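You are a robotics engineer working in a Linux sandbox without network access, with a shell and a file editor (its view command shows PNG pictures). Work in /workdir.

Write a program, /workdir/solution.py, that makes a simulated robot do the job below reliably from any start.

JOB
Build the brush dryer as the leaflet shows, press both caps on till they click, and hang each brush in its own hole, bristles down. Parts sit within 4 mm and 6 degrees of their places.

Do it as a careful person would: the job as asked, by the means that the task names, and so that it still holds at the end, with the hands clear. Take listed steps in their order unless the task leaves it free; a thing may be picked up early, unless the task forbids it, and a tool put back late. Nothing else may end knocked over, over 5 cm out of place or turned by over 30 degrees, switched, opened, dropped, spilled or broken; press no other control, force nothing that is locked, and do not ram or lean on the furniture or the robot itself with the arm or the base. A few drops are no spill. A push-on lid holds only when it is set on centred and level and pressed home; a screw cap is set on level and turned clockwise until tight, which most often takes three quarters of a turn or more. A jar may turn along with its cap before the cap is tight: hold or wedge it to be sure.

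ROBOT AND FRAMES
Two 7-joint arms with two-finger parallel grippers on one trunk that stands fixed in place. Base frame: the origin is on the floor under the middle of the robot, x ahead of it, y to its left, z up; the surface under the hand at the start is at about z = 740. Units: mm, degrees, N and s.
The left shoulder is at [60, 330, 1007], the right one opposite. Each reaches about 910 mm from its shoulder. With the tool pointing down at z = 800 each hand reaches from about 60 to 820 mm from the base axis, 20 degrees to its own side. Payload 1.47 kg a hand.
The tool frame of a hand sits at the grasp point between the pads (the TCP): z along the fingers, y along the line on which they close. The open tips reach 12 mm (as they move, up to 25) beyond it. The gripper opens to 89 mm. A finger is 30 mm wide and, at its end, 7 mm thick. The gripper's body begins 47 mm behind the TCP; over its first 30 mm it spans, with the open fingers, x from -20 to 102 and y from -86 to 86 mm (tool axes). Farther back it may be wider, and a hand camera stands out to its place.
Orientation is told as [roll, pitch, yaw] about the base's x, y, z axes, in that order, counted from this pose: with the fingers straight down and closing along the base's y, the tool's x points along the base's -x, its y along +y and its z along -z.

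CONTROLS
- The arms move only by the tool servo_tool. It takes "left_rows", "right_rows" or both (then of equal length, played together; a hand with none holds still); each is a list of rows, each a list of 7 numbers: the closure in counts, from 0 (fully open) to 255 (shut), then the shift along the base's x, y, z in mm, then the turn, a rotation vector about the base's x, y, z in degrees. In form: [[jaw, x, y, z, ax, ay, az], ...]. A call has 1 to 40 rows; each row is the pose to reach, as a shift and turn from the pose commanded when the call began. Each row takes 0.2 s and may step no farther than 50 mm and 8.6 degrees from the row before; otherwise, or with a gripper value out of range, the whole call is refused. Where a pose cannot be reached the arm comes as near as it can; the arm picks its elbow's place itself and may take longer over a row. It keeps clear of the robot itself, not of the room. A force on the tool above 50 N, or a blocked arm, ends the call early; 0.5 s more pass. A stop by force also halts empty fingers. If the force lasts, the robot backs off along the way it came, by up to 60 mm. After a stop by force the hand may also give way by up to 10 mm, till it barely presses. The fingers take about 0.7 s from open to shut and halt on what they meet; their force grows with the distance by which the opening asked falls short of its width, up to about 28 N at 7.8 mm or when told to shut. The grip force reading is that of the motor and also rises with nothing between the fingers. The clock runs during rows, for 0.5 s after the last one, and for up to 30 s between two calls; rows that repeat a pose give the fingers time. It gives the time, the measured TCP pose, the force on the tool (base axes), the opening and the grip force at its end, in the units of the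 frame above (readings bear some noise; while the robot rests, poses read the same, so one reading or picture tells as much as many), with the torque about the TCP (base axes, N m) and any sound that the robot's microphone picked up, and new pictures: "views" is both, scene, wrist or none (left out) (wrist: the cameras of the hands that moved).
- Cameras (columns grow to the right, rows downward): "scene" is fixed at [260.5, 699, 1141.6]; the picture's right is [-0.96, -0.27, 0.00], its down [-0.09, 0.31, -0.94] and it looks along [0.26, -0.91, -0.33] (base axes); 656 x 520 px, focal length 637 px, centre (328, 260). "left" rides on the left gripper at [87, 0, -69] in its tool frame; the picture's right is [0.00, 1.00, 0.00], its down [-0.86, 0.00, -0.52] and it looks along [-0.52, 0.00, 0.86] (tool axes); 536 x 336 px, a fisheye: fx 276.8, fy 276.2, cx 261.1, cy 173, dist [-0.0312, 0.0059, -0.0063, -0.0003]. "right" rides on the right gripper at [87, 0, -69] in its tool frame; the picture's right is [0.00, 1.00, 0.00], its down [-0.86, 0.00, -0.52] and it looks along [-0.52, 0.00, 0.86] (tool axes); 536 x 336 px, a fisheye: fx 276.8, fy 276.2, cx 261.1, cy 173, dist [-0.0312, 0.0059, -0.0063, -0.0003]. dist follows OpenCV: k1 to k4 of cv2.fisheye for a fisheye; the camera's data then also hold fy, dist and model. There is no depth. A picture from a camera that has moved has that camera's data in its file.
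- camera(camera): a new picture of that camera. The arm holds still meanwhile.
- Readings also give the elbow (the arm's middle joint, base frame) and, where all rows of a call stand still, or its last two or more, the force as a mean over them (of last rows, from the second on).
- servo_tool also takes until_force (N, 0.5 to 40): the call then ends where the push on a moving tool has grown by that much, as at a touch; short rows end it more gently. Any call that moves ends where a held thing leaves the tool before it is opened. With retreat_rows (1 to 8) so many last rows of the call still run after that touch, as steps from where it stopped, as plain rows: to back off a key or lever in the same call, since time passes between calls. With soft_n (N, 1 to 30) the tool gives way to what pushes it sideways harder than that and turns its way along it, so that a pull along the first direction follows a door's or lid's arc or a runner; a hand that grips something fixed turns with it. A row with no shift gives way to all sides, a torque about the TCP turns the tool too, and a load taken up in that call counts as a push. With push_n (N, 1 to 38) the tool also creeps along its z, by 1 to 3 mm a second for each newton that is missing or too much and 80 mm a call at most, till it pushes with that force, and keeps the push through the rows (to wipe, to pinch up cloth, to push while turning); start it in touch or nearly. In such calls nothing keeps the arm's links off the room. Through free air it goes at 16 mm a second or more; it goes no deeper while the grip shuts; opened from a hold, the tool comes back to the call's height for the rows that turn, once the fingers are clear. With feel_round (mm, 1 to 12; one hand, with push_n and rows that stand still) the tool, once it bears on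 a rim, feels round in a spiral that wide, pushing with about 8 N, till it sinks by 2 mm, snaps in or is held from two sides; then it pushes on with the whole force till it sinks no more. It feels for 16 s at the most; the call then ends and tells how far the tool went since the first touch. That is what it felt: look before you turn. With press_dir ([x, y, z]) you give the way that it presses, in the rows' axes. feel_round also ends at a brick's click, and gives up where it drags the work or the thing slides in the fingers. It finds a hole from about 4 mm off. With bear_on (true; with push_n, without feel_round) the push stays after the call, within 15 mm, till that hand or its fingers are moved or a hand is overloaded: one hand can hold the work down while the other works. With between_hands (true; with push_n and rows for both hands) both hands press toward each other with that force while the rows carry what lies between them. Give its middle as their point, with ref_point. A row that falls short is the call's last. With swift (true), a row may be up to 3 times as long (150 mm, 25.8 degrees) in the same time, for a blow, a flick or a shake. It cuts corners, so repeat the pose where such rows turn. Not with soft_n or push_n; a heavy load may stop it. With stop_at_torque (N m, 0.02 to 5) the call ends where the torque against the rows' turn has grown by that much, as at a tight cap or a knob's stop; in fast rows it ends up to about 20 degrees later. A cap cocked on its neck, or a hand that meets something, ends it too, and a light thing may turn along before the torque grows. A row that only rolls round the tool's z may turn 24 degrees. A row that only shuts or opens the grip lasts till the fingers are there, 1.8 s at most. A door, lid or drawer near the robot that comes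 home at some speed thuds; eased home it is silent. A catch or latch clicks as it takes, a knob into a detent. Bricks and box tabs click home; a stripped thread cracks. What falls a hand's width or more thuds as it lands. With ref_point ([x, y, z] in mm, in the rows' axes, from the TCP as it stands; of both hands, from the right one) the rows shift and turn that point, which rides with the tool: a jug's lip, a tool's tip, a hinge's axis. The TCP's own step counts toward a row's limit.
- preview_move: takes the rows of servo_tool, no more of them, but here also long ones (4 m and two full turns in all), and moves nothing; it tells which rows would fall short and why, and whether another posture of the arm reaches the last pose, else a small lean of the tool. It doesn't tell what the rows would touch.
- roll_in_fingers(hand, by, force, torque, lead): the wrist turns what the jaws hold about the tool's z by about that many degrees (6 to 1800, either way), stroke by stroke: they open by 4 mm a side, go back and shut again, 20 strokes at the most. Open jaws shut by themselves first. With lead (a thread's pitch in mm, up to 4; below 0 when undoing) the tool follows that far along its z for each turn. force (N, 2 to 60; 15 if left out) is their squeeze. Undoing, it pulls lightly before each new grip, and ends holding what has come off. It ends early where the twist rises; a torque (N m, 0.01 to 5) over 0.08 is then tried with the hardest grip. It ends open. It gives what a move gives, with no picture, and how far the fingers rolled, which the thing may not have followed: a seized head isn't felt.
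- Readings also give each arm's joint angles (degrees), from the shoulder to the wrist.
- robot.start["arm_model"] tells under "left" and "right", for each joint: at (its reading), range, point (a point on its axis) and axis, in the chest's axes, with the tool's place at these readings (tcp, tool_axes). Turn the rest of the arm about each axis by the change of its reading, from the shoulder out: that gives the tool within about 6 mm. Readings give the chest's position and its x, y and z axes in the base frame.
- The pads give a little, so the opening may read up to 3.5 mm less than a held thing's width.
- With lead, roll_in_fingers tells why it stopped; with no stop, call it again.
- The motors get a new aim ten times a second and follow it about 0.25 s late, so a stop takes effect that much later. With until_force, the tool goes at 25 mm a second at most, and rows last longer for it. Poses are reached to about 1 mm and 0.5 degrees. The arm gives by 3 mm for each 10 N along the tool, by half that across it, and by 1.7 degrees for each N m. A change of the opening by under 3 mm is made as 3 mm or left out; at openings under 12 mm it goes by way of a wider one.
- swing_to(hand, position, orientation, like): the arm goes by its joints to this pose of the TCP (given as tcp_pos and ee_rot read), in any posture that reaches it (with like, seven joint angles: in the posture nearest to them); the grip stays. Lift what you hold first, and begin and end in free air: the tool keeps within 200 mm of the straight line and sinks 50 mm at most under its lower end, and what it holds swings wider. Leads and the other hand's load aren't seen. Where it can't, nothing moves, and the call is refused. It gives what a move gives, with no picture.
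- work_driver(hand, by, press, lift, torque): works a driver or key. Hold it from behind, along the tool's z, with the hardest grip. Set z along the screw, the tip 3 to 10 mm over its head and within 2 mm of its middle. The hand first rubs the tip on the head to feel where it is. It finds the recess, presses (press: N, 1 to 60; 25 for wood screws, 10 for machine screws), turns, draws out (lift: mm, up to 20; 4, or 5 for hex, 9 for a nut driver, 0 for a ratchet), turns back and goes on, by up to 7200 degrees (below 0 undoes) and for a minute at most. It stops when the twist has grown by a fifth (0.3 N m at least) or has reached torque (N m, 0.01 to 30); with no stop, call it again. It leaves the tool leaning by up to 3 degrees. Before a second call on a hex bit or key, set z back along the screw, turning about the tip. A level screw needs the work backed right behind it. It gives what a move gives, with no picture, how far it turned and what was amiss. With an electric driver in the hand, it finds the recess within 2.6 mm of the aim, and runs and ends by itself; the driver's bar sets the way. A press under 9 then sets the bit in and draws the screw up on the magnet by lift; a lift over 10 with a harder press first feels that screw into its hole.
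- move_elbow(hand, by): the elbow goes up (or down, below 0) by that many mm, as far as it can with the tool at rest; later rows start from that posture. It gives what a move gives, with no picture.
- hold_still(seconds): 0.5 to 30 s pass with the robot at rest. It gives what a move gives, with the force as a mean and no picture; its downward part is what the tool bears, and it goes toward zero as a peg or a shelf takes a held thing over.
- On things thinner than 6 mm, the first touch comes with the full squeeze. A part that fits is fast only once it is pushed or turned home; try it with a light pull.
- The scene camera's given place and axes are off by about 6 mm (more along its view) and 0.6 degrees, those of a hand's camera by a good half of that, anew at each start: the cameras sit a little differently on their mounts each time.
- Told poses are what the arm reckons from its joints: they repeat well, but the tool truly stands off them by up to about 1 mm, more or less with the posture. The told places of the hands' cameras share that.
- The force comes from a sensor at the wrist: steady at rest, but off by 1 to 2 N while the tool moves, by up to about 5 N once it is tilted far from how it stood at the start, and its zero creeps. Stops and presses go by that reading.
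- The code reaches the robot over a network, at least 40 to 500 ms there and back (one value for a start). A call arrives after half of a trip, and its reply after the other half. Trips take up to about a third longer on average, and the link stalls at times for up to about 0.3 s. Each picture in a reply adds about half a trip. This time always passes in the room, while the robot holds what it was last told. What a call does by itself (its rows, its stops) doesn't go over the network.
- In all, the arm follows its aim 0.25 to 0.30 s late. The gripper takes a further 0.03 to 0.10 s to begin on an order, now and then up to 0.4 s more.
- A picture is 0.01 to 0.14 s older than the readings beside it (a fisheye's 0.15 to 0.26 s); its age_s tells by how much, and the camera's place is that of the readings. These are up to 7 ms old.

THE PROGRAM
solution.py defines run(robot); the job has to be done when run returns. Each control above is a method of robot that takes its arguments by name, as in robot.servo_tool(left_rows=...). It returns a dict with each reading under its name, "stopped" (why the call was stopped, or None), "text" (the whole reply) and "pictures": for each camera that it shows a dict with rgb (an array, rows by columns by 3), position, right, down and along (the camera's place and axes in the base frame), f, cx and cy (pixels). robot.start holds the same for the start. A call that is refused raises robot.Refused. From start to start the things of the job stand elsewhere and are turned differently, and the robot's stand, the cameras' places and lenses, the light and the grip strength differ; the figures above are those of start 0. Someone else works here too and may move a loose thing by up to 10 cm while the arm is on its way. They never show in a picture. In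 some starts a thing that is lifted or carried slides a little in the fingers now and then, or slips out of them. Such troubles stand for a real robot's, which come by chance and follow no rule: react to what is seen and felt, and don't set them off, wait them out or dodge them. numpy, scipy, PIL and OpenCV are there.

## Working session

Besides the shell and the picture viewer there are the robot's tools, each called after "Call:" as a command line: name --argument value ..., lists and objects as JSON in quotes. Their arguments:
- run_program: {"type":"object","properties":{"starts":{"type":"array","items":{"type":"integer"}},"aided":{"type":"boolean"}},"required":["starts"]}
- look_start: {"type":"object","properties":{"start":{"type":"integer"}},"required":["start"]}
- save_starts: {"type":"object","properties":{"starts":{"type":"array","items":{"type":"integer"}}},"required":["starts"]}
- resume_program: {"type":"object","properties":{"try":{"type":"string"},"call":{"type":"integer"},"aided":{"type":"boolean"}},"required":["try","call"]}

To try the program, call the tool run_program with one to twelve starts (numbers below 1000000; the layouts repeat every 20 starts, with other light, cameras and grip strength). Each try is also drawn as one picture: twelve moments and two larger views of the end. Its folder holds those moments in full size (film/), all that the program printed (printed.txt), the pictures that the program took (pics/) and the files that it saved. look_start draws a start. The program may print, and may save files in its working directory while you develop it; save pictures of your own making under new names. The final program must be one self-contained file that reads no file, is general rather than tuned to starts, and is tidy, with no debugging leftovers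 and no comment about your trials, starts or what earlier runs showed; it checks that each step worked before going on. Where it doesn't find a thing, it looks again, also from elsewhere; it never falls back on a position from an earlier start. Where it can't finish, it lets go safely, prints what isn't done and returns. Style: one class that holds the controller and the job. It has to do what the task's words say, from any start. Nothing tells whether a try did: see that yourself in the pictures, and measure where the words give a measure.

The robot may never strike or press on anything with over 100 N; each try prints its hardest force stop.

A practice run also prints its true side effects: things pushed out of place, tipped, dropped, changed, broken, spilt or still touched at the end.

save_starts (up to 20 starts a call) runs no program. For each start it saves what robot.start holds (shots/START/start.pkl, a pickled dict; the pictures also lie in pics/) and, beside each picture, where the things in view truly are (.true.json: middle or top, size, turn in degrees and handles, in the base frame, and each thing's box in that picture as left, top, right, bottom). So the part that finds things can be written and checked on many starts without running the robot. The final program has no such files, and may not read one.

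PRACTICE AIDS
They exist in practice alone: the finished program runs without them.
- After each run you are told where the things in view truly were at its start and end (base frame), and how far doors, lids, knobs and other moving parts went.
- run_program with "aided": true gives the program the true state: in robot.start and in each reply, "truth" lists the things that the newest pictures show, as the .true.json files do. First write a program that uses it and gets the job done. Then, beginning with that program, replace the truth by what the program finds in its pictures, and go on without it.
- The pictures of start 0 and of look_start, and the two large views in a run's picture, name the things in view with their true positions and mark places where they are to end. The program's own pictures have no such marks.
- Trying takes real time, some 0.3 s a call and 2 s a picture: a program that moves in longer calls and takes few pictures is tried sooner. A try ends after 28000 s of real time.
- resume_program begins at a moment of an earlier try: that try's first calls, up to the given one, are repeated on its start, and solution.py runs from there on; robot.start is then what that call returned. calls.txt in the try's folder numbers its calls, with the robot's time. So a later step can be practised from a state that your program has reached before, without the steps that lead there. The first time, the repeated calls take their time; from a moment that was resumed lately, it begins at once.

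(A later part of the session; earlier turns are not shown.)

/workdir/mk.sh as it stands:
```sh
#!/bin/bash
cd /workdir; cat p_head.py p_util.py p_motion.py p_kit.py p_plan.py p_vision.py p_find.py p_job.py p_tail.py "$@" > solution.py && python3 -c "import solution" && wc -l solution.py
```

```bash
cd /workdir && cat p_find.py p_job.py p_tail.py
```

```text
    # ------------------------------------------------------------------ finding things

    def view_from(self, hand, point, axes):
        """A picture from this pose, or from as little above it as leaves room."""
        points = self.hand_points(LOOKING_GAP)
        while point[2] < 1100 and self.room(hand, place((point, axes), points)).min() < 20:
            point = point + 10 * UP
        self.go(hand, (point, axes), LOOKING_GAP)
        return self.look(hand)

    def views_from(self, stations):
        """Pictures from those of these stations (hand, point, tool axes) that can be reached."""
        views = []
        for station in stations:
            with suppress(RuntimeError):
                views.append(self.view_from(*station))
        if not views:
            raise RuntimeError("no camera can get there")
        return views

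    def survey(self, ahead=0):
        return self.views_from((hand, place(self.board, vec(x + ahead, y * side, z)), aim(heading * side, tilt))
                               for hand, side in SIDE.items() for x, y, z, heading, tilt in SURVEY)

    def rough_board(self, views):
        """The board's pose from the largest green patch on the table, or None."""
        points = lattice(np.arange(100, 1000, 4), np.arange(-700, 700, 4), (TABLE_HEIGHT + BOARD_THICKNESS,))
        points = points.reshape(225, 350, 3)
        green, seen = np.zeros((2, *points.shape[:2]))
        for view in views:
            light, clear = self.sample(view, self.pixels(view, points))
            tint = self.tint(cv2.blur(light, (3, 3)))
            if clear.any():
                tint -= np.median(tint[clear & (tint[..., 2] >= np.percentile(tint[clear, 2], 70))], 0)
                green += clear & (tint[..., 0] < -0.08) & (tint[..., 1] < 0.04) & (tint[..., 2] > -1.2)
                seen += clear
        mask = cv2.morphologyEx(np.uint8(green > 0.4 * seen), cv2.MORPH_OPEN, np.ones((3, 3)))
        _, labels, stats, _ = cv2.connectedComponentsWithStats(cv2.dilate(mask, np.ones((5, 5))))
        if len(stats) < 2:
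            return None
        patch = points[(labels == 1 + stats[1:, cv2.CC_STAT_AREA].argmax()) & (mask > 0)]
        middle, size, angle = cv2.minAreaRect(np.float32(patch[:, :2]))
        if np.abs(np.sort(size) / 2 - BOARD_HALF).max() > 50:
            return None
        return vec(*middle, patch[0, 2]), turn("z", wrap(angle + 90 * (size[0] > size[1]), 180))

    def fit_board(self, views, calibrate=False):
        """Measures the board in a survey, and carries along all that is on it. Tells whether that worked.

        With `calibrate`, which needs the kit as it comes, it also finds how the cameras sit on the hands.
        """
        x, y = BOARD_HALF
        marks = [piece(lattice((-x, x), (-y, y), (0, -BOARD_THICKNESS)), "board")]
        guess, poses = self.rough_board(views) or self.board, []
        for hand in SIDE:
            own = [view for view in views if view.camera == hand]
            if not own:
                return False
            pose, share = self.fit(own, marks, guess, (20, 20, 0.1, 0.01, 0.01, 5), reach=24)
            if calibrate:
                kit = [shape for part in (self.foot, self.rail)
                       for shape in moved(part.pieces, compose(invert(self.board), part.pose))]
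                pose, share = self.fit(own, marks + kit, pose, (5, 5, 1, 0.01, 0.01, 2), reach=6, calibrate=hand)
            if share < 0.4:
                return False
            poses.append(pose)
        board = (poses[0][0] + poses[1][0]) / 2, turn("z", np.mean([turn_vector(axes)[2] for _, axes in poses]))
        for part in (self.foot, *self.parts):
            part.pose = part.pose and compose(board, compose(invert(self.board), part.pose))
        self.board = board
        return True

    def screened(self, view, things):
        """The view cut down to the table between its front edge and the leaflet, less these blocks."""
        def patch(pose, block):
            corners = self.pixels(view, place(pose, filled(block, 30))).round()
            return cv2.fillConvexPoly(0 * view.clear, cv2.convexHull(np.int32(corners)), 1)

        clear = view.clear * patch(self.board, ((-215, 180), (-500, 500), (-8, -8)))
        for pose, block, _ in things:
            clear[patch(pose, np.sort(block) + (-4, 4)) > 0] = 0
        return SimpleNamespace(**{**vars(view), "clear": clear})

    def cap_spots(self, views):
        """Places where a white thing of a cap's size stands out from its ground, the likeliest first."""
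        points = self.ground(lattice(np.arange(-230, 176, 2), np.arange(-490, 490, 2), (0,))).reshape(-1, 490, 3)
        across, down = np.mgrid[-9:10, -9:10] * 2
        radius, sector = np.hypot(across, down), np.floor(np.arctan2(down, across) / np.pi * 4) % 8
        middle, sectors = radius < 7, [(radius > 11) & (radius < 17) & (sector == k) for k in range(8)]
        things = [thing for thing in self.clutter() if np.ptp(thing[1][0]) < 200]
        total, seen = np.zeros((2, *points.shape[:2]))
        for view in views:
            light, clear = self.sample(self.screened(view, things), self.pixels(view, points + 16 * UP))
            white = np.log(light.min(-1) + 0.02)
            disc = cv2.filter2D(ndimage.grey_closing(white, 5), -1, middle / middle.sum())  # its hole filled in
            ring = [cv2.filter2D(white, -1, zone / zone.sum()) for zone in sectors]
            weight = clear * (300 / norm(points + 16 * UP - self.eye(view)[0])) ** 3
            total += weight * (disc - np.sort(ring, 0)[-2]).clip(-0.05, 0.3) * self.looks_like(light, "white", 0.1)
            seen += weight
        likeness = ndimage.gaussian_filter(total / (seen + 0.2), 1.5)
        return [np.average(points[blob], 0, likeness[blob]) for blob in blobs(likeness - 0.03, np.max)]

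    def streaks(self, part, views):
        """Middle and direction of each streak in space that has a part's colour in most views."""
        grid = lattice(np.arange(-200, 180, 4), np.arange(-480, 480, 4), np.arange(-4, 170, 4))
        points = place(self.board, grid).reshape(95, 240, -1, 3)
        alike = [(other.pose, other.block, 0) for other in self.parts
                 if other.pose and other is not part and other.material == part.material]
        total, seen = np.zeros((2, *points.shape[:3]))
        for view in views:
            view = self.screened(view, alike)
            view.light = np.float32(self.looks_like(view.light, part.material))
            match, clear = (table.reshape(seen.shape) for table in self.sample(
                view, self.pixels(view, points).reshape(95 * 240, -1, 2)))
            total, seen = total + clear * match, seen + clear
        likeness = total / (seen + 1.5)
        for blob in blobs(likeness - 0.75 * likeness.max(), np.sum):
            middle = points[blob].mean(0)
            yield middle, np.linalg.svd(points[blob] - middle, full_matrices=False)[2][0]

    def cap_stances(self, spot):
        """The poses in which a cap can rest on a spot: on its rim, its top, its side or its rounded edge."""
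        stances = [(0, 0, 8.5), (0, 180, 8.5)] + [
            (heading, *stance) for stance in ((90, 9.5), (121, 11.5)) for heading in range(0, 360, 30)]
        return [compose((spot + height * UP, turn("z", heading) @ turn("y", tilt)), upright(z=-8.5))
                for heading, tilt, height in stances]

    def guesses(self, part, views):
        """For each place where a loose part may be, the poses that it may have there."""
        if part in self.caps:
            seated = self.match(part, views, self.seat(part), IN_SEAT)[1] > 0.3
            return [[self.seat(part)]] * int(seated) + [self.cap_stances(spot) for spot in self.cap_spots(views)]
        points = part.pieces[0].points
        middle = (points.min(0) + points.max(0)) / 2
        turned = turn("x", 90) @ turn("y", -90) if part is self.rail else np.eye(3)
        return ([self.fit(views, part.pieces, (spot - axes @ middle, axes), ANYHOW, reach=12)[0]
                 for axes in (along(way) @ turned, along(-way) @ turned)] for spot, way in self.streaks(part, views))

    def shading(self, views, pose):
        """How well the light on a cap in this pose agrees with the views: up is bright, its hole dark."""
        barrel = lathe((9.5, 3), (9.5, 7), (9.5, 11), (9.5, 14))
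        top, rim, hole = lathe((2, 17), (4, 17), (6, 17)), lathe((6.8, 0)), lathe((1, 0), (2.5, 0))
        points = place(pose, np.vstack([barrel, top, rim, hole]))
        normals = np.vstack([unit(barrel * (1, 1, 0)), 0 * top + UP, 0 * rim - UP, 0 * hole - UP]) @ pose[1].T
        shade = 0.6 * normals[:, 2].clip(0) - (np.arange(len(points)) >= len(points) - len(hole))
        expected, actual = [], []
        for view in views:
            light, clear = self.sample(view, self.pixels(view, points)[None])
            facing = clear[0] & ((unit(self.eye(view)[0] - points) * normals).sum(1) > 0.2)
            if facing.any():
                shine = np.log(light[0, facing].mean(-1) + 0.02)
                expected.extend(shade[facing] - shade[facing].mean())
                actual.extend(shine - shine.mean())
        return np.dot(expected, actual) / (norm(vec(*expected)) * np.hypot(norm(vec(*actual)), 0.7) + 1e-9)

    def match(self, part, views, guess, slack, reach=8):
        """Fits a part that is not in the hand. Gives its pose and how sure that is, up to 1."""
        pieces = part.pieces
        if part in self.posts and guess[1][2, 2] > 0.9:
            pieces = [piece(np.maximum(pieces[0].points, (-8, -8, part.entry)), part.material), pieces[1]]
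        elif part in self.caps and guess[0][2] > self.board[0][2] + POST_LENGTH:
            pieces = [piece(pieces[0].points, "white")]
        elif part in self.caps:  # white on white: the outline alone tells little
            pose, share = self.fit(views, pieces, guess, slack, reach=reach)
            return pose, share * self.shading(views, pose)
        return self.fit(views, pieces, guess, slack, reach=reach)

    def examine(self, part, guesses):
        """Looks at a place from three sides. Tells whether the part is there, near one of these poses."""
        middle = place(guesses[0], part.pieces[0].points).mean(0)
        hand, over = self.hands_for(middle)[0], middle + UP * (STAND_OFF if part in self.caps else 120)
        part.pose = guesses[0]
        views = self.views_from([(hand, over - vec(60, 0, 0), aim(90)), (hand, over - vec(60, 0, 0), aim(-90)),
                                 (hand, over, aim(0))])
        if part in self.caps:
            fits = [self.match(part, views, guess, (4, 4, 0.5, 0.2, 0.2, 15), 6) for guess in guesses]
        else:
            lengthwise = np.eye(3)[np.ptp(part.block, 1).argmax()]
            fits = [self.match(part, views, compose(guess, (shift * lengthwise, turn("z", angle))), ANYHOW, 16)
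                    for guess, shift, angle in product(guesses, (0, -20, 20), (0, 30, 60) if part in self.posts else (0,))]
        pose, sure = max(fits, key=lambda fit: fit[1])
        part.pose = pose if sure > (0.45 if part in self.caps else 0.35) else None
        return part.pose is not None

    def find(self, part):
        """Finds how a part lies: where it was last seen, in its seat, or anywhere. Tells whether that worked."""
        if part.pose:
            guesses = [part.pose]
            if part in self.caps and not self.sits(part):
                guesses += self.cap_stances(self.ground(place(invert(self.board), place(part.pose, 8.5 * UP))))
            if self.examine(part, guesses):
                return True
        for ahead in (0, 80, -50):
            views = self.survey(ahead)
            self.fit_board(views)
            if any(self.examine(part, guesses) for guesses in self.guesses(part, views)):
                return True
        return False

    def find_kit(self):
        """Finds the board, how the cameras sit, and where the two caps are."""
        views = [self.view_of(camera, picture) for camera, picture in self.robot.start["pictures"].items()]
        self.board = self.rough_board(views)
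        for x, (hand, side) in product((380, 500), SIDE.items()):
            if not self.board:
                self.travel(hand, (vec(x, 200 * side, 1100), aim(0, 20)))
                views.append(self.look(hand))
                self.board = self.rough_board(views)
        if not self.board:
            raise RuntimeError("the work board is nowhere to be seen")
        self.lay_out_kit()
        for hand in SIDE:
            self.travel(hand, self.rest(hand))
        for ahead in (0, 40):
            views = self.survey(ahead)
            if self.fit_board(views, calibrate=True):
                spots = self.cap_spots(views)[:2]
                for cap, spot in zip(self.caps, sorted(spots, key=lambda spot: -spot[1])):
                    cap.pose = upright(*spot)
                return
        raise RuntimeError("the work board could not be measured")

    # ------------------------------------------------------------------ handling a part

    def holds(self, hand, part):
        return -4 < self.gap(hand) - part.width < 3

    def measure_base(self, hand, part):
        """Measures what the part goes into, with the hand that will bring it."""
        for tilt in (20, 35, 50) if part in self.brushes else (0, 20, 35):
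            with suppress(RuntimeError):
                view = self.view_from(hand, *backed((self.seat(part, raised=part.entry)[0], aim(0, tilt)), 85))
                pose, share = self.fit([view], part.marks, part.base.pose, (4, 4, 0.3, 0.1, 0.1, 0.5))
                if share > 0.4:
                    part.base.pose = pose
                    return
        self.fit_board(self.survey())
        raise RuntimeError(f"the {part.base.name} is not as expected")

    def measure_grip(self, hand):
        """Sees how the part sits in the fingers, in which it may have slid."""
        view, tool, part = self.look(hand), self.pose(hand), self.held.part
        if not self.holds(hand, part):
            raise RuntimeError("it slipped out of the fingers")
        expected = compose(tool, invert(self.held.grip))
        slack = (5, 0.5, 5, 0.5, 1.5, 0.5) if tool[1][2, 2] > -0.95 else (0.7, 0.5, 4, 0.2, 0.4, 0.3)
        pose, share = self.fit([view], part.pieces, expected, slack, tool[1], 16)
        slid = norm(pose[0] - expected[0])
        if share > 0.3:  # a small difference is as likely the picture's error as a slide
            self.held.grip = compose(invert((pose[0] if slid > 2.5 else (pose[0] + expected[0]) / 2, pose[1])), tool)
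        if part in self.caps and (slid > 3.5 or share <= 0.3):
            raise RuntimeError("it has slid too far in the fingers")

    def take(self, hand, part, grip):
        """Has a last look at the part, grips it and lifts it."""
        self.go(hand, backed(compose(part.pose, grip)), LOOKING_GAP)
        pose, sure = self.match(part, [self.look(hand)], part.pose, AT_REST)
        if sure < 0.3:
            raise RuntimeError("it is not where it was")
        part.pose, lift = pose, 15 + (part.entry if self.sits(part) else 25)
        self.move(hand, *backed(compose(pose, grip), 50), gap=part.width + TAKING_PLAY, hold=1)
        if self.move(hand, *compose(pose, grip), step=5, until_force=6):
            raise RuntimeError("the fingers met something")
        self.move(hand, gap=0, hold=3)
        if not self.holds(hand, part):
            raise RuntimeError("the fingers missed it")
        self.held, part.pose = SimpleNamespace(part=part, grip=grip, place=pose), None
        self.shift(hand, UP * lift, step=15)

    def lower(self, hand, target, by):
        """Lowers the held part till it bears on something. Gives its height over the target pose."""
        self.shift(hand, -UP * by, step=3, until_force=self.held.part.force)
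        return (compose(self.pose(hand), invert(self.held.grip))[0] - target[0])[2]

    def insert(self, hand, part, seat):
        """Brings the held part over its seat and lowers it in. Where it meets the rim, it tries a little aside."""
        def above(clearance):
            point, axes = compose(seat, self.held.grip)
            return point + UP * (part.entry + clearance), axes

        if is_level(above(20)[1]):
            self.go(hand, backed(above(20)))
            self.move(hand, *above(20), step=20)
        else:
            self.go(hand, above(20))
        asides = sorted(lattice(*[np.arange(-2, 3) * 1.2] * 2, (0,)), key=norm)
        for count, aside in enumerate(asides[:21]):
            if count % 5 == 0:
                self.measure_grip(hand)
            point, axes = above(6)
            self.move(hand, point + aside, axes, step=10)
            if self.lower(hand, seat, part.entry + 16) < part.home:
                return
            self.move(hand, point + aside, step=10)
        raise RuntimeError("it does not go in")

    def release(self, hand):
        """Opens just enough to free the held part, and draws back."""
        part = self.held.part
        part.pose, self.held = compose(self.pose(hand), invert(self.held.grip)), None
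        self.move(hand, gap=self.gap(hand) + LEAVING_PLAY, hold=2)
        self.move(hand, *backed(self.goal[hand]), step=12)

    def let_go(self):
        """After a trouble: sets down what is still held, where it was taken, and frees the hand."""
        hand = self.active
        if self.held and self.holds(hand, self.held.part):
            with suppress(RuntimeError):
                point, axes = compose(self.held.place, self.held.grip)
                self.go(hand, (point + 40 * UP, axes))
            if self.holds(hand, self.held.part):
                with suppress(RuntimeError):
                    self.lower(hand, self.held.place, self.goal[hand][0][2] - TABLE_HEIGHT)
                with suppress(RuntimeError):
                    self.release(hand)
        elif hand:
            with suppress(RuntimeError):
                self.move(hand, gap=max(self.gap(hand) + LEAVING_PLAY, 30), hold=2)
                if self.room(hand, place(self.goal[hand], self.hand_points(30))).min() < 30:
                    self.move(hand, *backed(self.goal[hand], 50), step=12)
        self.held = None

    def lay_down(self, part):
        """Lays a part that cannot be seated as it lies on the free front of the board."""
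        middle = upright(*-np.mean(part.block, 1))
        poses = [compose(compose(self.board, (vec(x, 0, part.width / 2 + 6), axes @ turn("z", roll))), middle)
                 for x, axes in ((-75, turn("x", 90)), (-88, turn("x", -90)), (-88, turn("y", -90)))
                 for roll in part.turns]
        free = [pose for pose in poses if self.room("left", place(pose, filled(part.block, 8)), part).min() > 0]
        length = part.pieces[0].points[:, 2].max()
        tilts = (90, 60, 120, 30, 150) if part in self.caps else (90, 60, 120)
        grasps = [(abs(tilt - 90) + 10 * depth + 100 * abs(share - 0.5), side * tilt, share * length, depth)
                  for tilt, depth, share, side in product(tilts, (18, 22.5), (0.5, 0.2, 0.8), (1, -1))]
        plan = free and self.plan(part, grasps, free)
        if not plan:
            raise RuntimeError("no hand can take it as it lies")
        hand, grip, target = plan
        self.take(hand, part, grip)
        self.held.place = target
        self.let_go()

    def press(self, cap):
        """Pushes a cap down with the shut fingertips, harder by steps till it clicks."""
        poses = [compose((cap.pose[0] + 17 * UP, aim(heading, tilt)), upright(13 * (tilt > 0), 0, -25))
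                 for tilt in (0, 35) for heading in cap.turns]
        for hand in self.hands_for(cap.pose[0]):
            choice = self.choose(hand, cap, poses, 0)
            if choice:
                break
        else:
            raise RuntimeError("there is no room to press it")
        point, axes = poses[choice[1]]
        over, before = (point + 12 * UP, axes), self.caps_home
        self.go(hand, backed(over, 15), gap=0)
        self.move(hand, *over, step=10, hold=2)
        if not self.shift(hand, -25 * UP, step=2, until_force=4):
            raise RuntimeError("the fingers did not meet it")
        for force in (15, 23, 31, 38, 38):
            if self.caps_home == before:
                self.move(hand, hold=7, push_n=force, press_dir=[0, 0, -1])
        self.move(hand, *backed(over, 50), step=30)
        self.make_good(hand)
        self.confirm(cap)

    # ------------------------------------------------------------------ the job

    def calm_view(self, hand):
        """Waits till the dryer, which sways easily, shows at rest in two pictures, and gives the second."""
        for _ in range(80):
            views = self.look(hand), self.look(hand)
            before, after = (self.tint(cv2.GaussianBlur(view.light, (0, 0), 2)) for view in views)
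            if np.sum((norm(after - before) > 0.12) & (views[1].clear > 0)) < 30:
                return views[1]
            self.call("hold_still", seconds=12)
        raise RuntimeError("the dryer does not come to rest")

    def seen_in_seat(self, part, view):
        pose, sure = self.match(part, [view], part.pose, IN_SEAT)
        if sure > 0.3:
            part.pose = pose
        return sure > 0.3 and self.sits(part)

    def confirm(self, part):
        """Looks whether the part from which the hand has just drawn back is in its seat."""
        self.move(self.active, gap=LOOKING_GAP)
        if not self.seen_in_seat(part, self.calm_view(self.active)):
            raise RuntimeError("it is not seen in its seat")

    def caps_done(self):
        return sum(cap.done for cap in self.caps)

    def attach(self, part):
        """One attempt to get a part into its seat, from wherever it is."""
        if (part.attempts > 1 or part in self.caps) and not self.find(part):
            part.attempts = ATTEMPTS
            raise RuntimeError("it is nowhere to be seen")
        if not self.sits(part):
            plan = self.plan(part, part.grasps, [self.seat(part, angle) for angle in part.turns], part.home - 2)
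            if not plan:
                self.lay_down(part)
                return
            hand, grip, seat = plan
            self.measure_base(hand, part)
            self.take(hand, part, grip)
            self.caps_home = min(self.caps_home, self.caps_done())
            self.insert(hand, part, seat)
            self.release(hand)
            self.confirm(part)
        if part in self.caps and self.caps_home <= self.caps_done():
            self.press(part)
            if self.caps_home <= self.caps_done():
                raise RuntimeError("it did not click")
        part.done = True

    def inspect(self):
        """Looks the dryer over from both sides, and presses on a cap that has come loose."""
        views = self.views_from(
            (hand, place(self.rail.pose, vec(-70, 125 * side, 80)), aim(-15 * side, 50)) for hand, side in SIDE.items())
        for part in (self.rail, *self.caps, *self.brushes):
            nearest = min(views, key=lambda view: norm(view.told[0] - self.seat(part)[0]))
            if part.done and not self.seen_in_seat(part, nearest):
                print(f"{part.name}: it is no longer seen in its seat")
                part.done = False
        for cap in self.caps:
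            if cap.done and self.caps_home < self.caps_done():
                self.press(cap)

    def next_part(self):
        """The first part still to do. Only a brush can be passed over."""
        for part in self.parts:
            if not part.done and part.attempts < ATTEMPTS:
                return part
            if not part.done and part not in self.brushes:
                break
        return None

    def attempt(self, name, step, *arguments):
        try:
            step(*arguments)
        except RuntimeError as trouble:
            print(f"{name}: {trouble}")
            self.let_go()

    def build(self):
        while part := self.next_part():
            part.attempts += 1
            self.attempt(part.name, self.attach, part)
            if self.rail.done and (self.caps_home < self.caps_done() or not self.next_part()):
                self.attempt("inspection", self.inspect)

    def run(self):
        try:
            self.find_kit()
            self.build()
        except RuntimeError as trouble:
            print(trouble)
        if self.active:
            with suppress(RuntimeError):
                self.go(self.active, self.rest(self.active), FULL_GAP)
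        left = [part.name for part in self.parts if not part.done] if self.parts else ["the whole dryer"]
        if not left and self.caps_home < len(self.caps):
            left = ["pressing a loose cap home"]
        print("Not done: " + ", ".join(left) if left else "The dryer is built and all brushes hang in it.")


def run(robot):
    BrushDryer(robot).run()
```

```bash
cd /workdir && ls && cat dev.py && cat x3.py && cat ed.py && cat vv.py
```

```text
cal1.py
cal2.py
cal3.py
d_base.py
dev.py
dry.py
dry.sh
dry2.py
e1.py
e2.py
e3.py
e4.py
e5.py
ed.py
ex1.py
ex2.py
ex3.py
ex4.py
ex5.py
full.txt
k2.py
kin.py
mk.sh
old
p_find.py
p_head.py
p_job.py
p_kit.py
p_motion.py
p_plan.py
p_tail.py
p_util.py
p_vision.py
pics
pr.sh
rat.py
rs.py
runs
shots
solution.py
start0
t1.py
t2.py
t3.py
t4.py
t5.py
t6.py
t7.py
tools.py
v
v1.py
v2.py
v3.py
v4.py
v5.py
v6.py
v7.py
v8.py
v9.py
vt.py
vv.py
w1.py
w10.py
w11.py
w12.py
w13.py
w14.py
w15.py
w16.py
w17.py
w18.py
w19.py
w2.py
w3.py
w4.py
w5.py
w6.py
w7.py
w8.py
w9.py
x1.py
x2.py
x3.py
xa.py
xbase.py
xs.py

import pickle, traceback, inspect, time
np.set_printoptions(linewidth=200,suppress=True,precision=1)
class Dev(BrushDryer):
    def __init__(s,robot):
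        s.log=[]; s.f=open('full.txt','w'); s.n=0; s.part=None; s.truth=None; s.pk={}
        super().__init__(robot)
    def dbg(s,*a): print(f'[{s.n} {s.reading["time"]}]',*a,file=s.f,flush=True)
    def say(s,*a): print(*a); s.dbg(*a)
    def call(s,c,**k):
        r=super().call(c,**k); s.n+=1
        ex=[l for l in r.get('text','').split('\n') if l and not l.startswith(('time','left_','right_','chest','left joints','right joints')) and 'as much as was asked' not in l]
        if ex and c!='camera': s.dbg('     >>',' | '.join(ex)[:300])
        if c=='camera':
            st=[f.function for f in inspect.stack()[1:10] if f.function not in('look','view_from','views_from','call','<genexpr>','calm_view')]
            s.truth=r.get('truth')
            s.log.append(dict(tag=st[0],part=s.part and s.part.name,cam=k['camera'],pic=r['pictures'][k['camera']],n=s.n,read={k:v for k,v in s.reading.items() if k not in('pictures','arm_model','truth')},truth=s.truth,
                state=dict(board=s.board,mount={c:m.copy() for c,m in s.mount.items()},foot=s.foot.pose if s.parts else None,poses=[p.pose for p in s.parts],grip=s.held and s.held.grip)))
        return r
    def err(s,part,pose):
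        key={'post':'square post','cap':'post cap','rail':'brush rail','foot':'dryer foot'}.get(part.name.split()[-1],part.name.split()[0])
        c=[t for t in s.truth or [] if key in t['name']]
        if not c: return '-'
        mid=place(pose,vec(0,0,13) if part is s.foot else np.mean(part.block,1)); t=min(c,key=lambda t:norm(vec(*t['centre'])-mid))
        return f"{mid-vec(*t['centre'])} tilt {t['tilt']}"
    def fit(s,*a,**k):
        r=super().fit(*a,**k); s.share=round(float(r[1]),2); s.last=r[0]; return r
    def match(s,part,views,guess,*a):
        r=super().match(part,views,guess,*a)
        if len(views)==1: s.dbg('match',part.name,round(float(r[1]),2),'moved',r[0][0]-guess[0],'err',s.err(part,r[0]),'in seat',compose(invert(s.seat(part)),r[0])[0] if r[0][0][2]>750 and norm(r[0][0]-s.seat(part)[0])<30 else '')
        s.ms=getattr(s,'ms',[])+[round(float(r[1]),2)]
        return r
    def examine(s,part,g):
        s.ms=[]; r=super().examine(part,g); s.dbg('examine',part.name,r,s.ms,r and (part.pose[0]-s.board[0],part.pose[1][:,2],s.err(part,part.pose))); return r
    def fit_board(s,v,**k):
        r=super().fit_board(v,**k); s.dbg('board',r,s.share,s.board[0],turn_vector(s.board[1]),s.mount); return r
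    def measure_base(s,h,p):
        o=p.base.pose[0]; super().measure_base(h,p); s.dbg('base',p.name,h,s.share,'moved',p.base.pose[0]-o,'err',s.err(p.base,p.base.pose),'rel',p.base.pose[0]-s.board[0],turn_vector(p.base.pose[1]))
    def measure_grip(s,h):
        o=invert(s.held.grip); super().measure_grip(h); n=invert(s.held.grip); p=s.held.part; g=UP*o[1].T.dot(-o[0])[2]
        s.dbg('grip',p.name,s.share,'slid',place(n,g)-place(o,g),'turn',turn_vector(n[1]@o[1].T),'err',s.err(p,compose(s.pose(h),n)))
    def lower(s,h,t,by):
        r=super().lower(h,t,by); s.dbg('lower',round(r,1),'F',s.reading[h+'_contact_force'],'off goal',s.pose(h)[0]-s.goal[h][0]); s.pk[s.held.part.name]=s.pk.get(s.held.part.name,0)+1; return r
    def plan(s,p,*a):
        r=super().plan(p,*a); s.dbg('plan',p.name,r and (r[0],r[1][0],r[1][1][:,2],(p.pose[1]@r[1][1])[:,2],(r[2][1]@r[1][1])[:,2])); return r
    def lay_down(s,p):
        s.say('LAY DOWN',p.name); super().lay_down(p)
    def attach(s,p,**k):
        s.part=p; s.dbg('=====',p.name); return super().attach(p,**k)
    def calm_view(s,h):
        t=s.reading['time']; n=len(s.log); r=super().calm_view(h)
        if len(s.log)>n+2: s.say('RATTLE',s.part.name,round(s.reading['time']-t))
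        return r
    def let_go(s):
        s.dbg('TROUBLE',traceback.format_exc().splitlines()[-1]); super().let_go()
def run(robot):
    s=globals().get('Exp',Dev)(robot)
    try: s.run()
    except Exception: s.say(traceback.format_exc()[-900:])
    finally:
        print('t',s.reading['time'],'calls',s.n,'pecks',{k:v for k,v in s.pk.items() if v>1}); pickle.dump(s.log,open('log.pkl','wb'))
class Exp(Dev):
    """dev only: lets parts fall during the carry, to test the recovery"""
    def key(s,p): return {'post':'square post','cap':'post cap','rail':'brush rail'}.get(p.name.split()[-1],p.name.split()[0])
    def take(s,h,p,g):
        if not hasattr(s,'rng'): s.rng=np.random.default_rng(int(abs(s.mount['left'][0])*1e6)+SEED); s.drops={}
        s.due=None; super().take(h,p,g)
        if s.drops.get(p.name,0)<LIMIT and s.rng.random()<CHANCE.get(p.name.split()[-1],0):
            s.due=int(s.rng.integers(0,7 if p in s.brushes else 4))
    def call(s,c,**k):
        if s.held and getattr(s,'due',None) is not None and c in('swing_to','servo_tool','hold_still'):
            s.due-=1
            if s.due<0 or c=='hold_still':
                s.due=None; h=s.active; p=s.held.part; s.drops[p.name]=s.drops.get(p.name,0)+1; s.goal[h]=s.pose(h)
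                at=compose(s.pose(h),invert(s.held.grip))[0]-s.board[0]
                s.move(h,gap=p.width+5,hold=6); s.fell=at; s.gone=True
                raise RuntimeError(f'DROP from {at.round()}')
        return super().call(c,**k)
    def holds(s,h,p): return not getattr(s,'gone',0) and super().holds(h,p)
    def find(s,p):
        s.gone=False
        return s.find2(p)
    def find2(s,p):
        r=super().find(p)
        if getattr(s,'fell',None) is not None:
            T={}
            for e in s.log[-13:]:
                for t in e['truth'] or []:
                    if s.key(p) in t['name'] and all(q is p or not q.pose or norm(place(q.pose,np.mean(q.block,1))-vec(*t['centre']))>9 for q in s.parts): T[0]=t
            s.say('  lies',[((vec(*t['centre'])-s.board[0]).round(),t['yaw'],t['tilt']) for t in T.values()],'found' if r else 'LOST'); s.fell=None
        return r
    def lay_out_kit(s):
        super().lay_out_kit()
        if NOBRUSH:
            for p in s.brushes: p.attempts=99
def sub(f,a,b):
    s=open(f).read(); assert s.count(a)==1,(f,a,s.count(a)); open(f,'w').write(s.replace(a,b))
def cut(f,a,b,new):
    s=open(f).read(); i=s.index(a); j=s.index(b,i) if b else len(s); open(f,'w').write(s[:i]+new+s[j:])
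from tools import *
import glob,time,sys
exec(''.join(open(f).read() for f in ('p_head.py','p_util.py','p_motion.py','p_kit.py','p_plan.py','p_vision.py','p_find.py','p_job.py')))
np.set_printoptions(linewidth=200,suppress=True,precision=1)
def state(e):
    s=BrushDryer.__new__(BrushDryer); st=e['state']; s.mount={c:m.copy() for c,m in st['mount'].items()}; s.board=st['board']; s.lay_out_kit(); s.foot.pose=st['foot']
    for p,q in zip(s.parts,st['poses']): p.pose=q
    s.part=next((p for p in s.parts if p.name==e['part']),None); return s
def V(s,e):
    s.reading=e['read']; v=s.view_of(e['cam'],e['pic']); v.e=e
    if e['cam'] in SIDE: v.tool=s.pose(e['cam'])
    return v
def draw(s,v,pieces,pose,k=3,box=None,reach=3):
    im=bgr(v.e).copy(); im[v.clear==0]=im[v.clear==0]*.7+np.array([60,0,0]); im=cv2.resize(im,None,fx=k,fy=k,interpolation=cv2.INTER_CUBIC); A=[]
    for p in pieces:
        _,u,n=s.outline(v,p,pose); A.append(u)
        for q in u: cv2.circle(im,tuple(np.int32(((q+.5)*k-.5).round()).tolist()),1,(0,0,255),-1)
        for q in s.edges(v,p,pose,reach).pixels: cv2.circle(im,tuple(np.int32(((q+.5)*k-.5).round()).tolist()),1,(0,255,0),-1)
    if box:
        A=np.vstack(A).clip(0,v.clear.shape[::-1]); c=(A.min(0)+A.max(0))/2*k; return cv2.getRectSubPix(im,box,tuple(c.tolist()))
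    return im
def T(e,name,p=None):
    c=[t for t in e['truth'] if name in t['name']]
    return (min(c,key=lambda t:norm(vec(*t['centre'])-p)) if p is not None else c[0]) if c else None
def runs(pat): return sorted(r[5:] for r in glob.glob('runs/'+pat))
```

```bash
cd /workdir; cat w17.py; cat w13.py; cat w10.py
```

```text
from vv import *
src=open('w10.py').read().replace('from vv import *','').split("if __name__")[0]; exec(src)
ims=[]
for r,name in (('030_start60','black brush'),('030_start72','red brush'),('030_start61','black brush')):
    L=[e for e in load(r) if e['part']==name]; G=groups(L,'survey',10)[0]; X=[e for e in L if e['n']>G[-1]['n']][:3]
    s=state(G[-1]); p=s.part; views=[V(s,e) for e in G]; t=T(X[-1],name.split()[0]); print(r,vec(*t['centre'])-s.board[0],t['yaw'],t['tilt'])
    for m,w in s.streaks(p,views): print('  streak',m-s.board[0],w)
    g=next(s.guesses(p,views)); print('  guesses',[(place(q,UP*49)-s.board[0],q[1][:,2]) for q in g])
    xv=[V(s,e) for e in X]
    for q in g:
        for sh in (-40,-20,0,20,40):
            pose,sure=s.match(p,xv,compose(q,upright(z=sh)),ANYHOW,16); print('   ',sh,round(sure,2),place(pose,np.mean(p.block,1))-t['centre'],pose[1][:,2])
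    if len(ims)<6: ims+=[draw(s,v,p.pieces,[e for e in L if e['n']>X[-1]['n']][0]['state']['poses'][s.parts.index(p)],1) for v in xv]
cv2.imwrite('v/a.png',grid(ims,3,1))
from vv import *
def mk(run,st,name):
    L=load(run); e=[e for e in L if e['part']==name][-1]; s=state(e); s.robot=SimpleNamespace(start=pickle.load(open(f'shots/{st%20}/start.pkl','rb')))
    s.take=lambda h,p,g:(setattr(s,'held',SimpleNamespace(grip=g,h=h)))
    s.let_go=lambda:None
    return s,s.part
def tell(s,p,label):
    t=time.time(); r=s.plan(p,p.grasps,[s.seat(p,a) for a in p.turns],p.home-2); o=f'{label}: '
    d=lambda h,g,tg:f"{h} grip {g[0]} pick z {(p.pose[1]@g[1])[:,2]} put z {(tg[1]@g[1])[:,2]}"
    if r: o+='direct '+d(*r)
    else:
        try:
            s.lay_down(p); o+='LAY '+d(s.held.h,s.held.grip,s.held.place); q=s.held.place; p.pose=(q[0]-6*UP,q[1])
            o+=' then '+str(bool(s.plan(p,p.grasps,[s.seat(p,a) for a in p.turns],p.home-2)))
        except RuntimeError as e: o+='NONE'
    print(o,f'{time.time()-t:.0f}s',flush=True)
if __name__=='__main__':
    s,p=mk('029_start50',50,'right post'); tell(s,p,'50 post')
    s,p=mk('029_start53',53,'right cap'); tell(s,p,'53 cap')
    for run,st,xy,k in (('029_start48',48,(125,343),1),('029_start45',5,(157,123),1),('029_start42',42,(-123,207),16),('029_start45',9,(162,-95),2),('029_start45',9,(162,-95),5),('029_start45',9,(162,-95),8),('029_start45',9,(-170,-95),1),('029_start45',9,(120,-95),1)):
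        s,p=mk(run,st,'left cap'); p.pose=s.cap_stances(s.ground(vec(*xy,0)))[k]; tell(s,p,f'{st} {xy} {k}')
# cap spots over all logged surveys
from vv import *
def groups(L,tag,n):
    G=[];cur=[]
    for e in L:
        if e['tag']==tag and len(cur)<n and (not cur or cur[-1]['part']==e['part']): cur.append(e)
        else:
            if cur: G.append(cur)
            cur=[e] if e['tag']==tag else []
    return G+([cur] if cur else [])
def caps_of(G):
    d={}
    for e in G:
        for t in e['truth'] or []:
            if 'post cap' in t['name'] and all(norm(vec(*t['centre'])-vec(*u['centre']))>5 for u in d.values()): d[len(d)]=t
    return list(d.values())
if __name__=='__main__':
  for r in runs(sys.argv[1]):
    L=load(r)
    for G in groups(L,'survey',10):
        if G[0]['part'] and 'cap' not in G[0]['part']: continue
        nxt=[e for e in L if e['n']>G[-1]['n']][:1] or G[-1:]
        s=state(nxt[0])
        for c in s.caps:
            if G[0]['part'] in (None,c.name): c.pose=None
        views=[V(s,e) for e in G]; sp=s.cap_spots(views)
        want=[t for t in caps_of(G) if t['centre'][2]<800 and all(not c.pose or norm(c.pose[0]-t['centre'])>15 for c in s.caps)]
        print(r[4:],G[0]['n'],[round(float(x),2) for x in getattr(s,'lk',[])],[(next((i for i,p in enumerate(sp) if norm(p[:2]-t['centre'][:2])<8),'MISS'),(vec(*t['centre'])-s.board[0]).round().tolist(),t['tilt']) for t in want],flush=True)
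```

```bash
cd /workdir && mkdir -p old2 && cp p_*.py old2/ && ./mk.sh
```

```text
1056 solution.py
```

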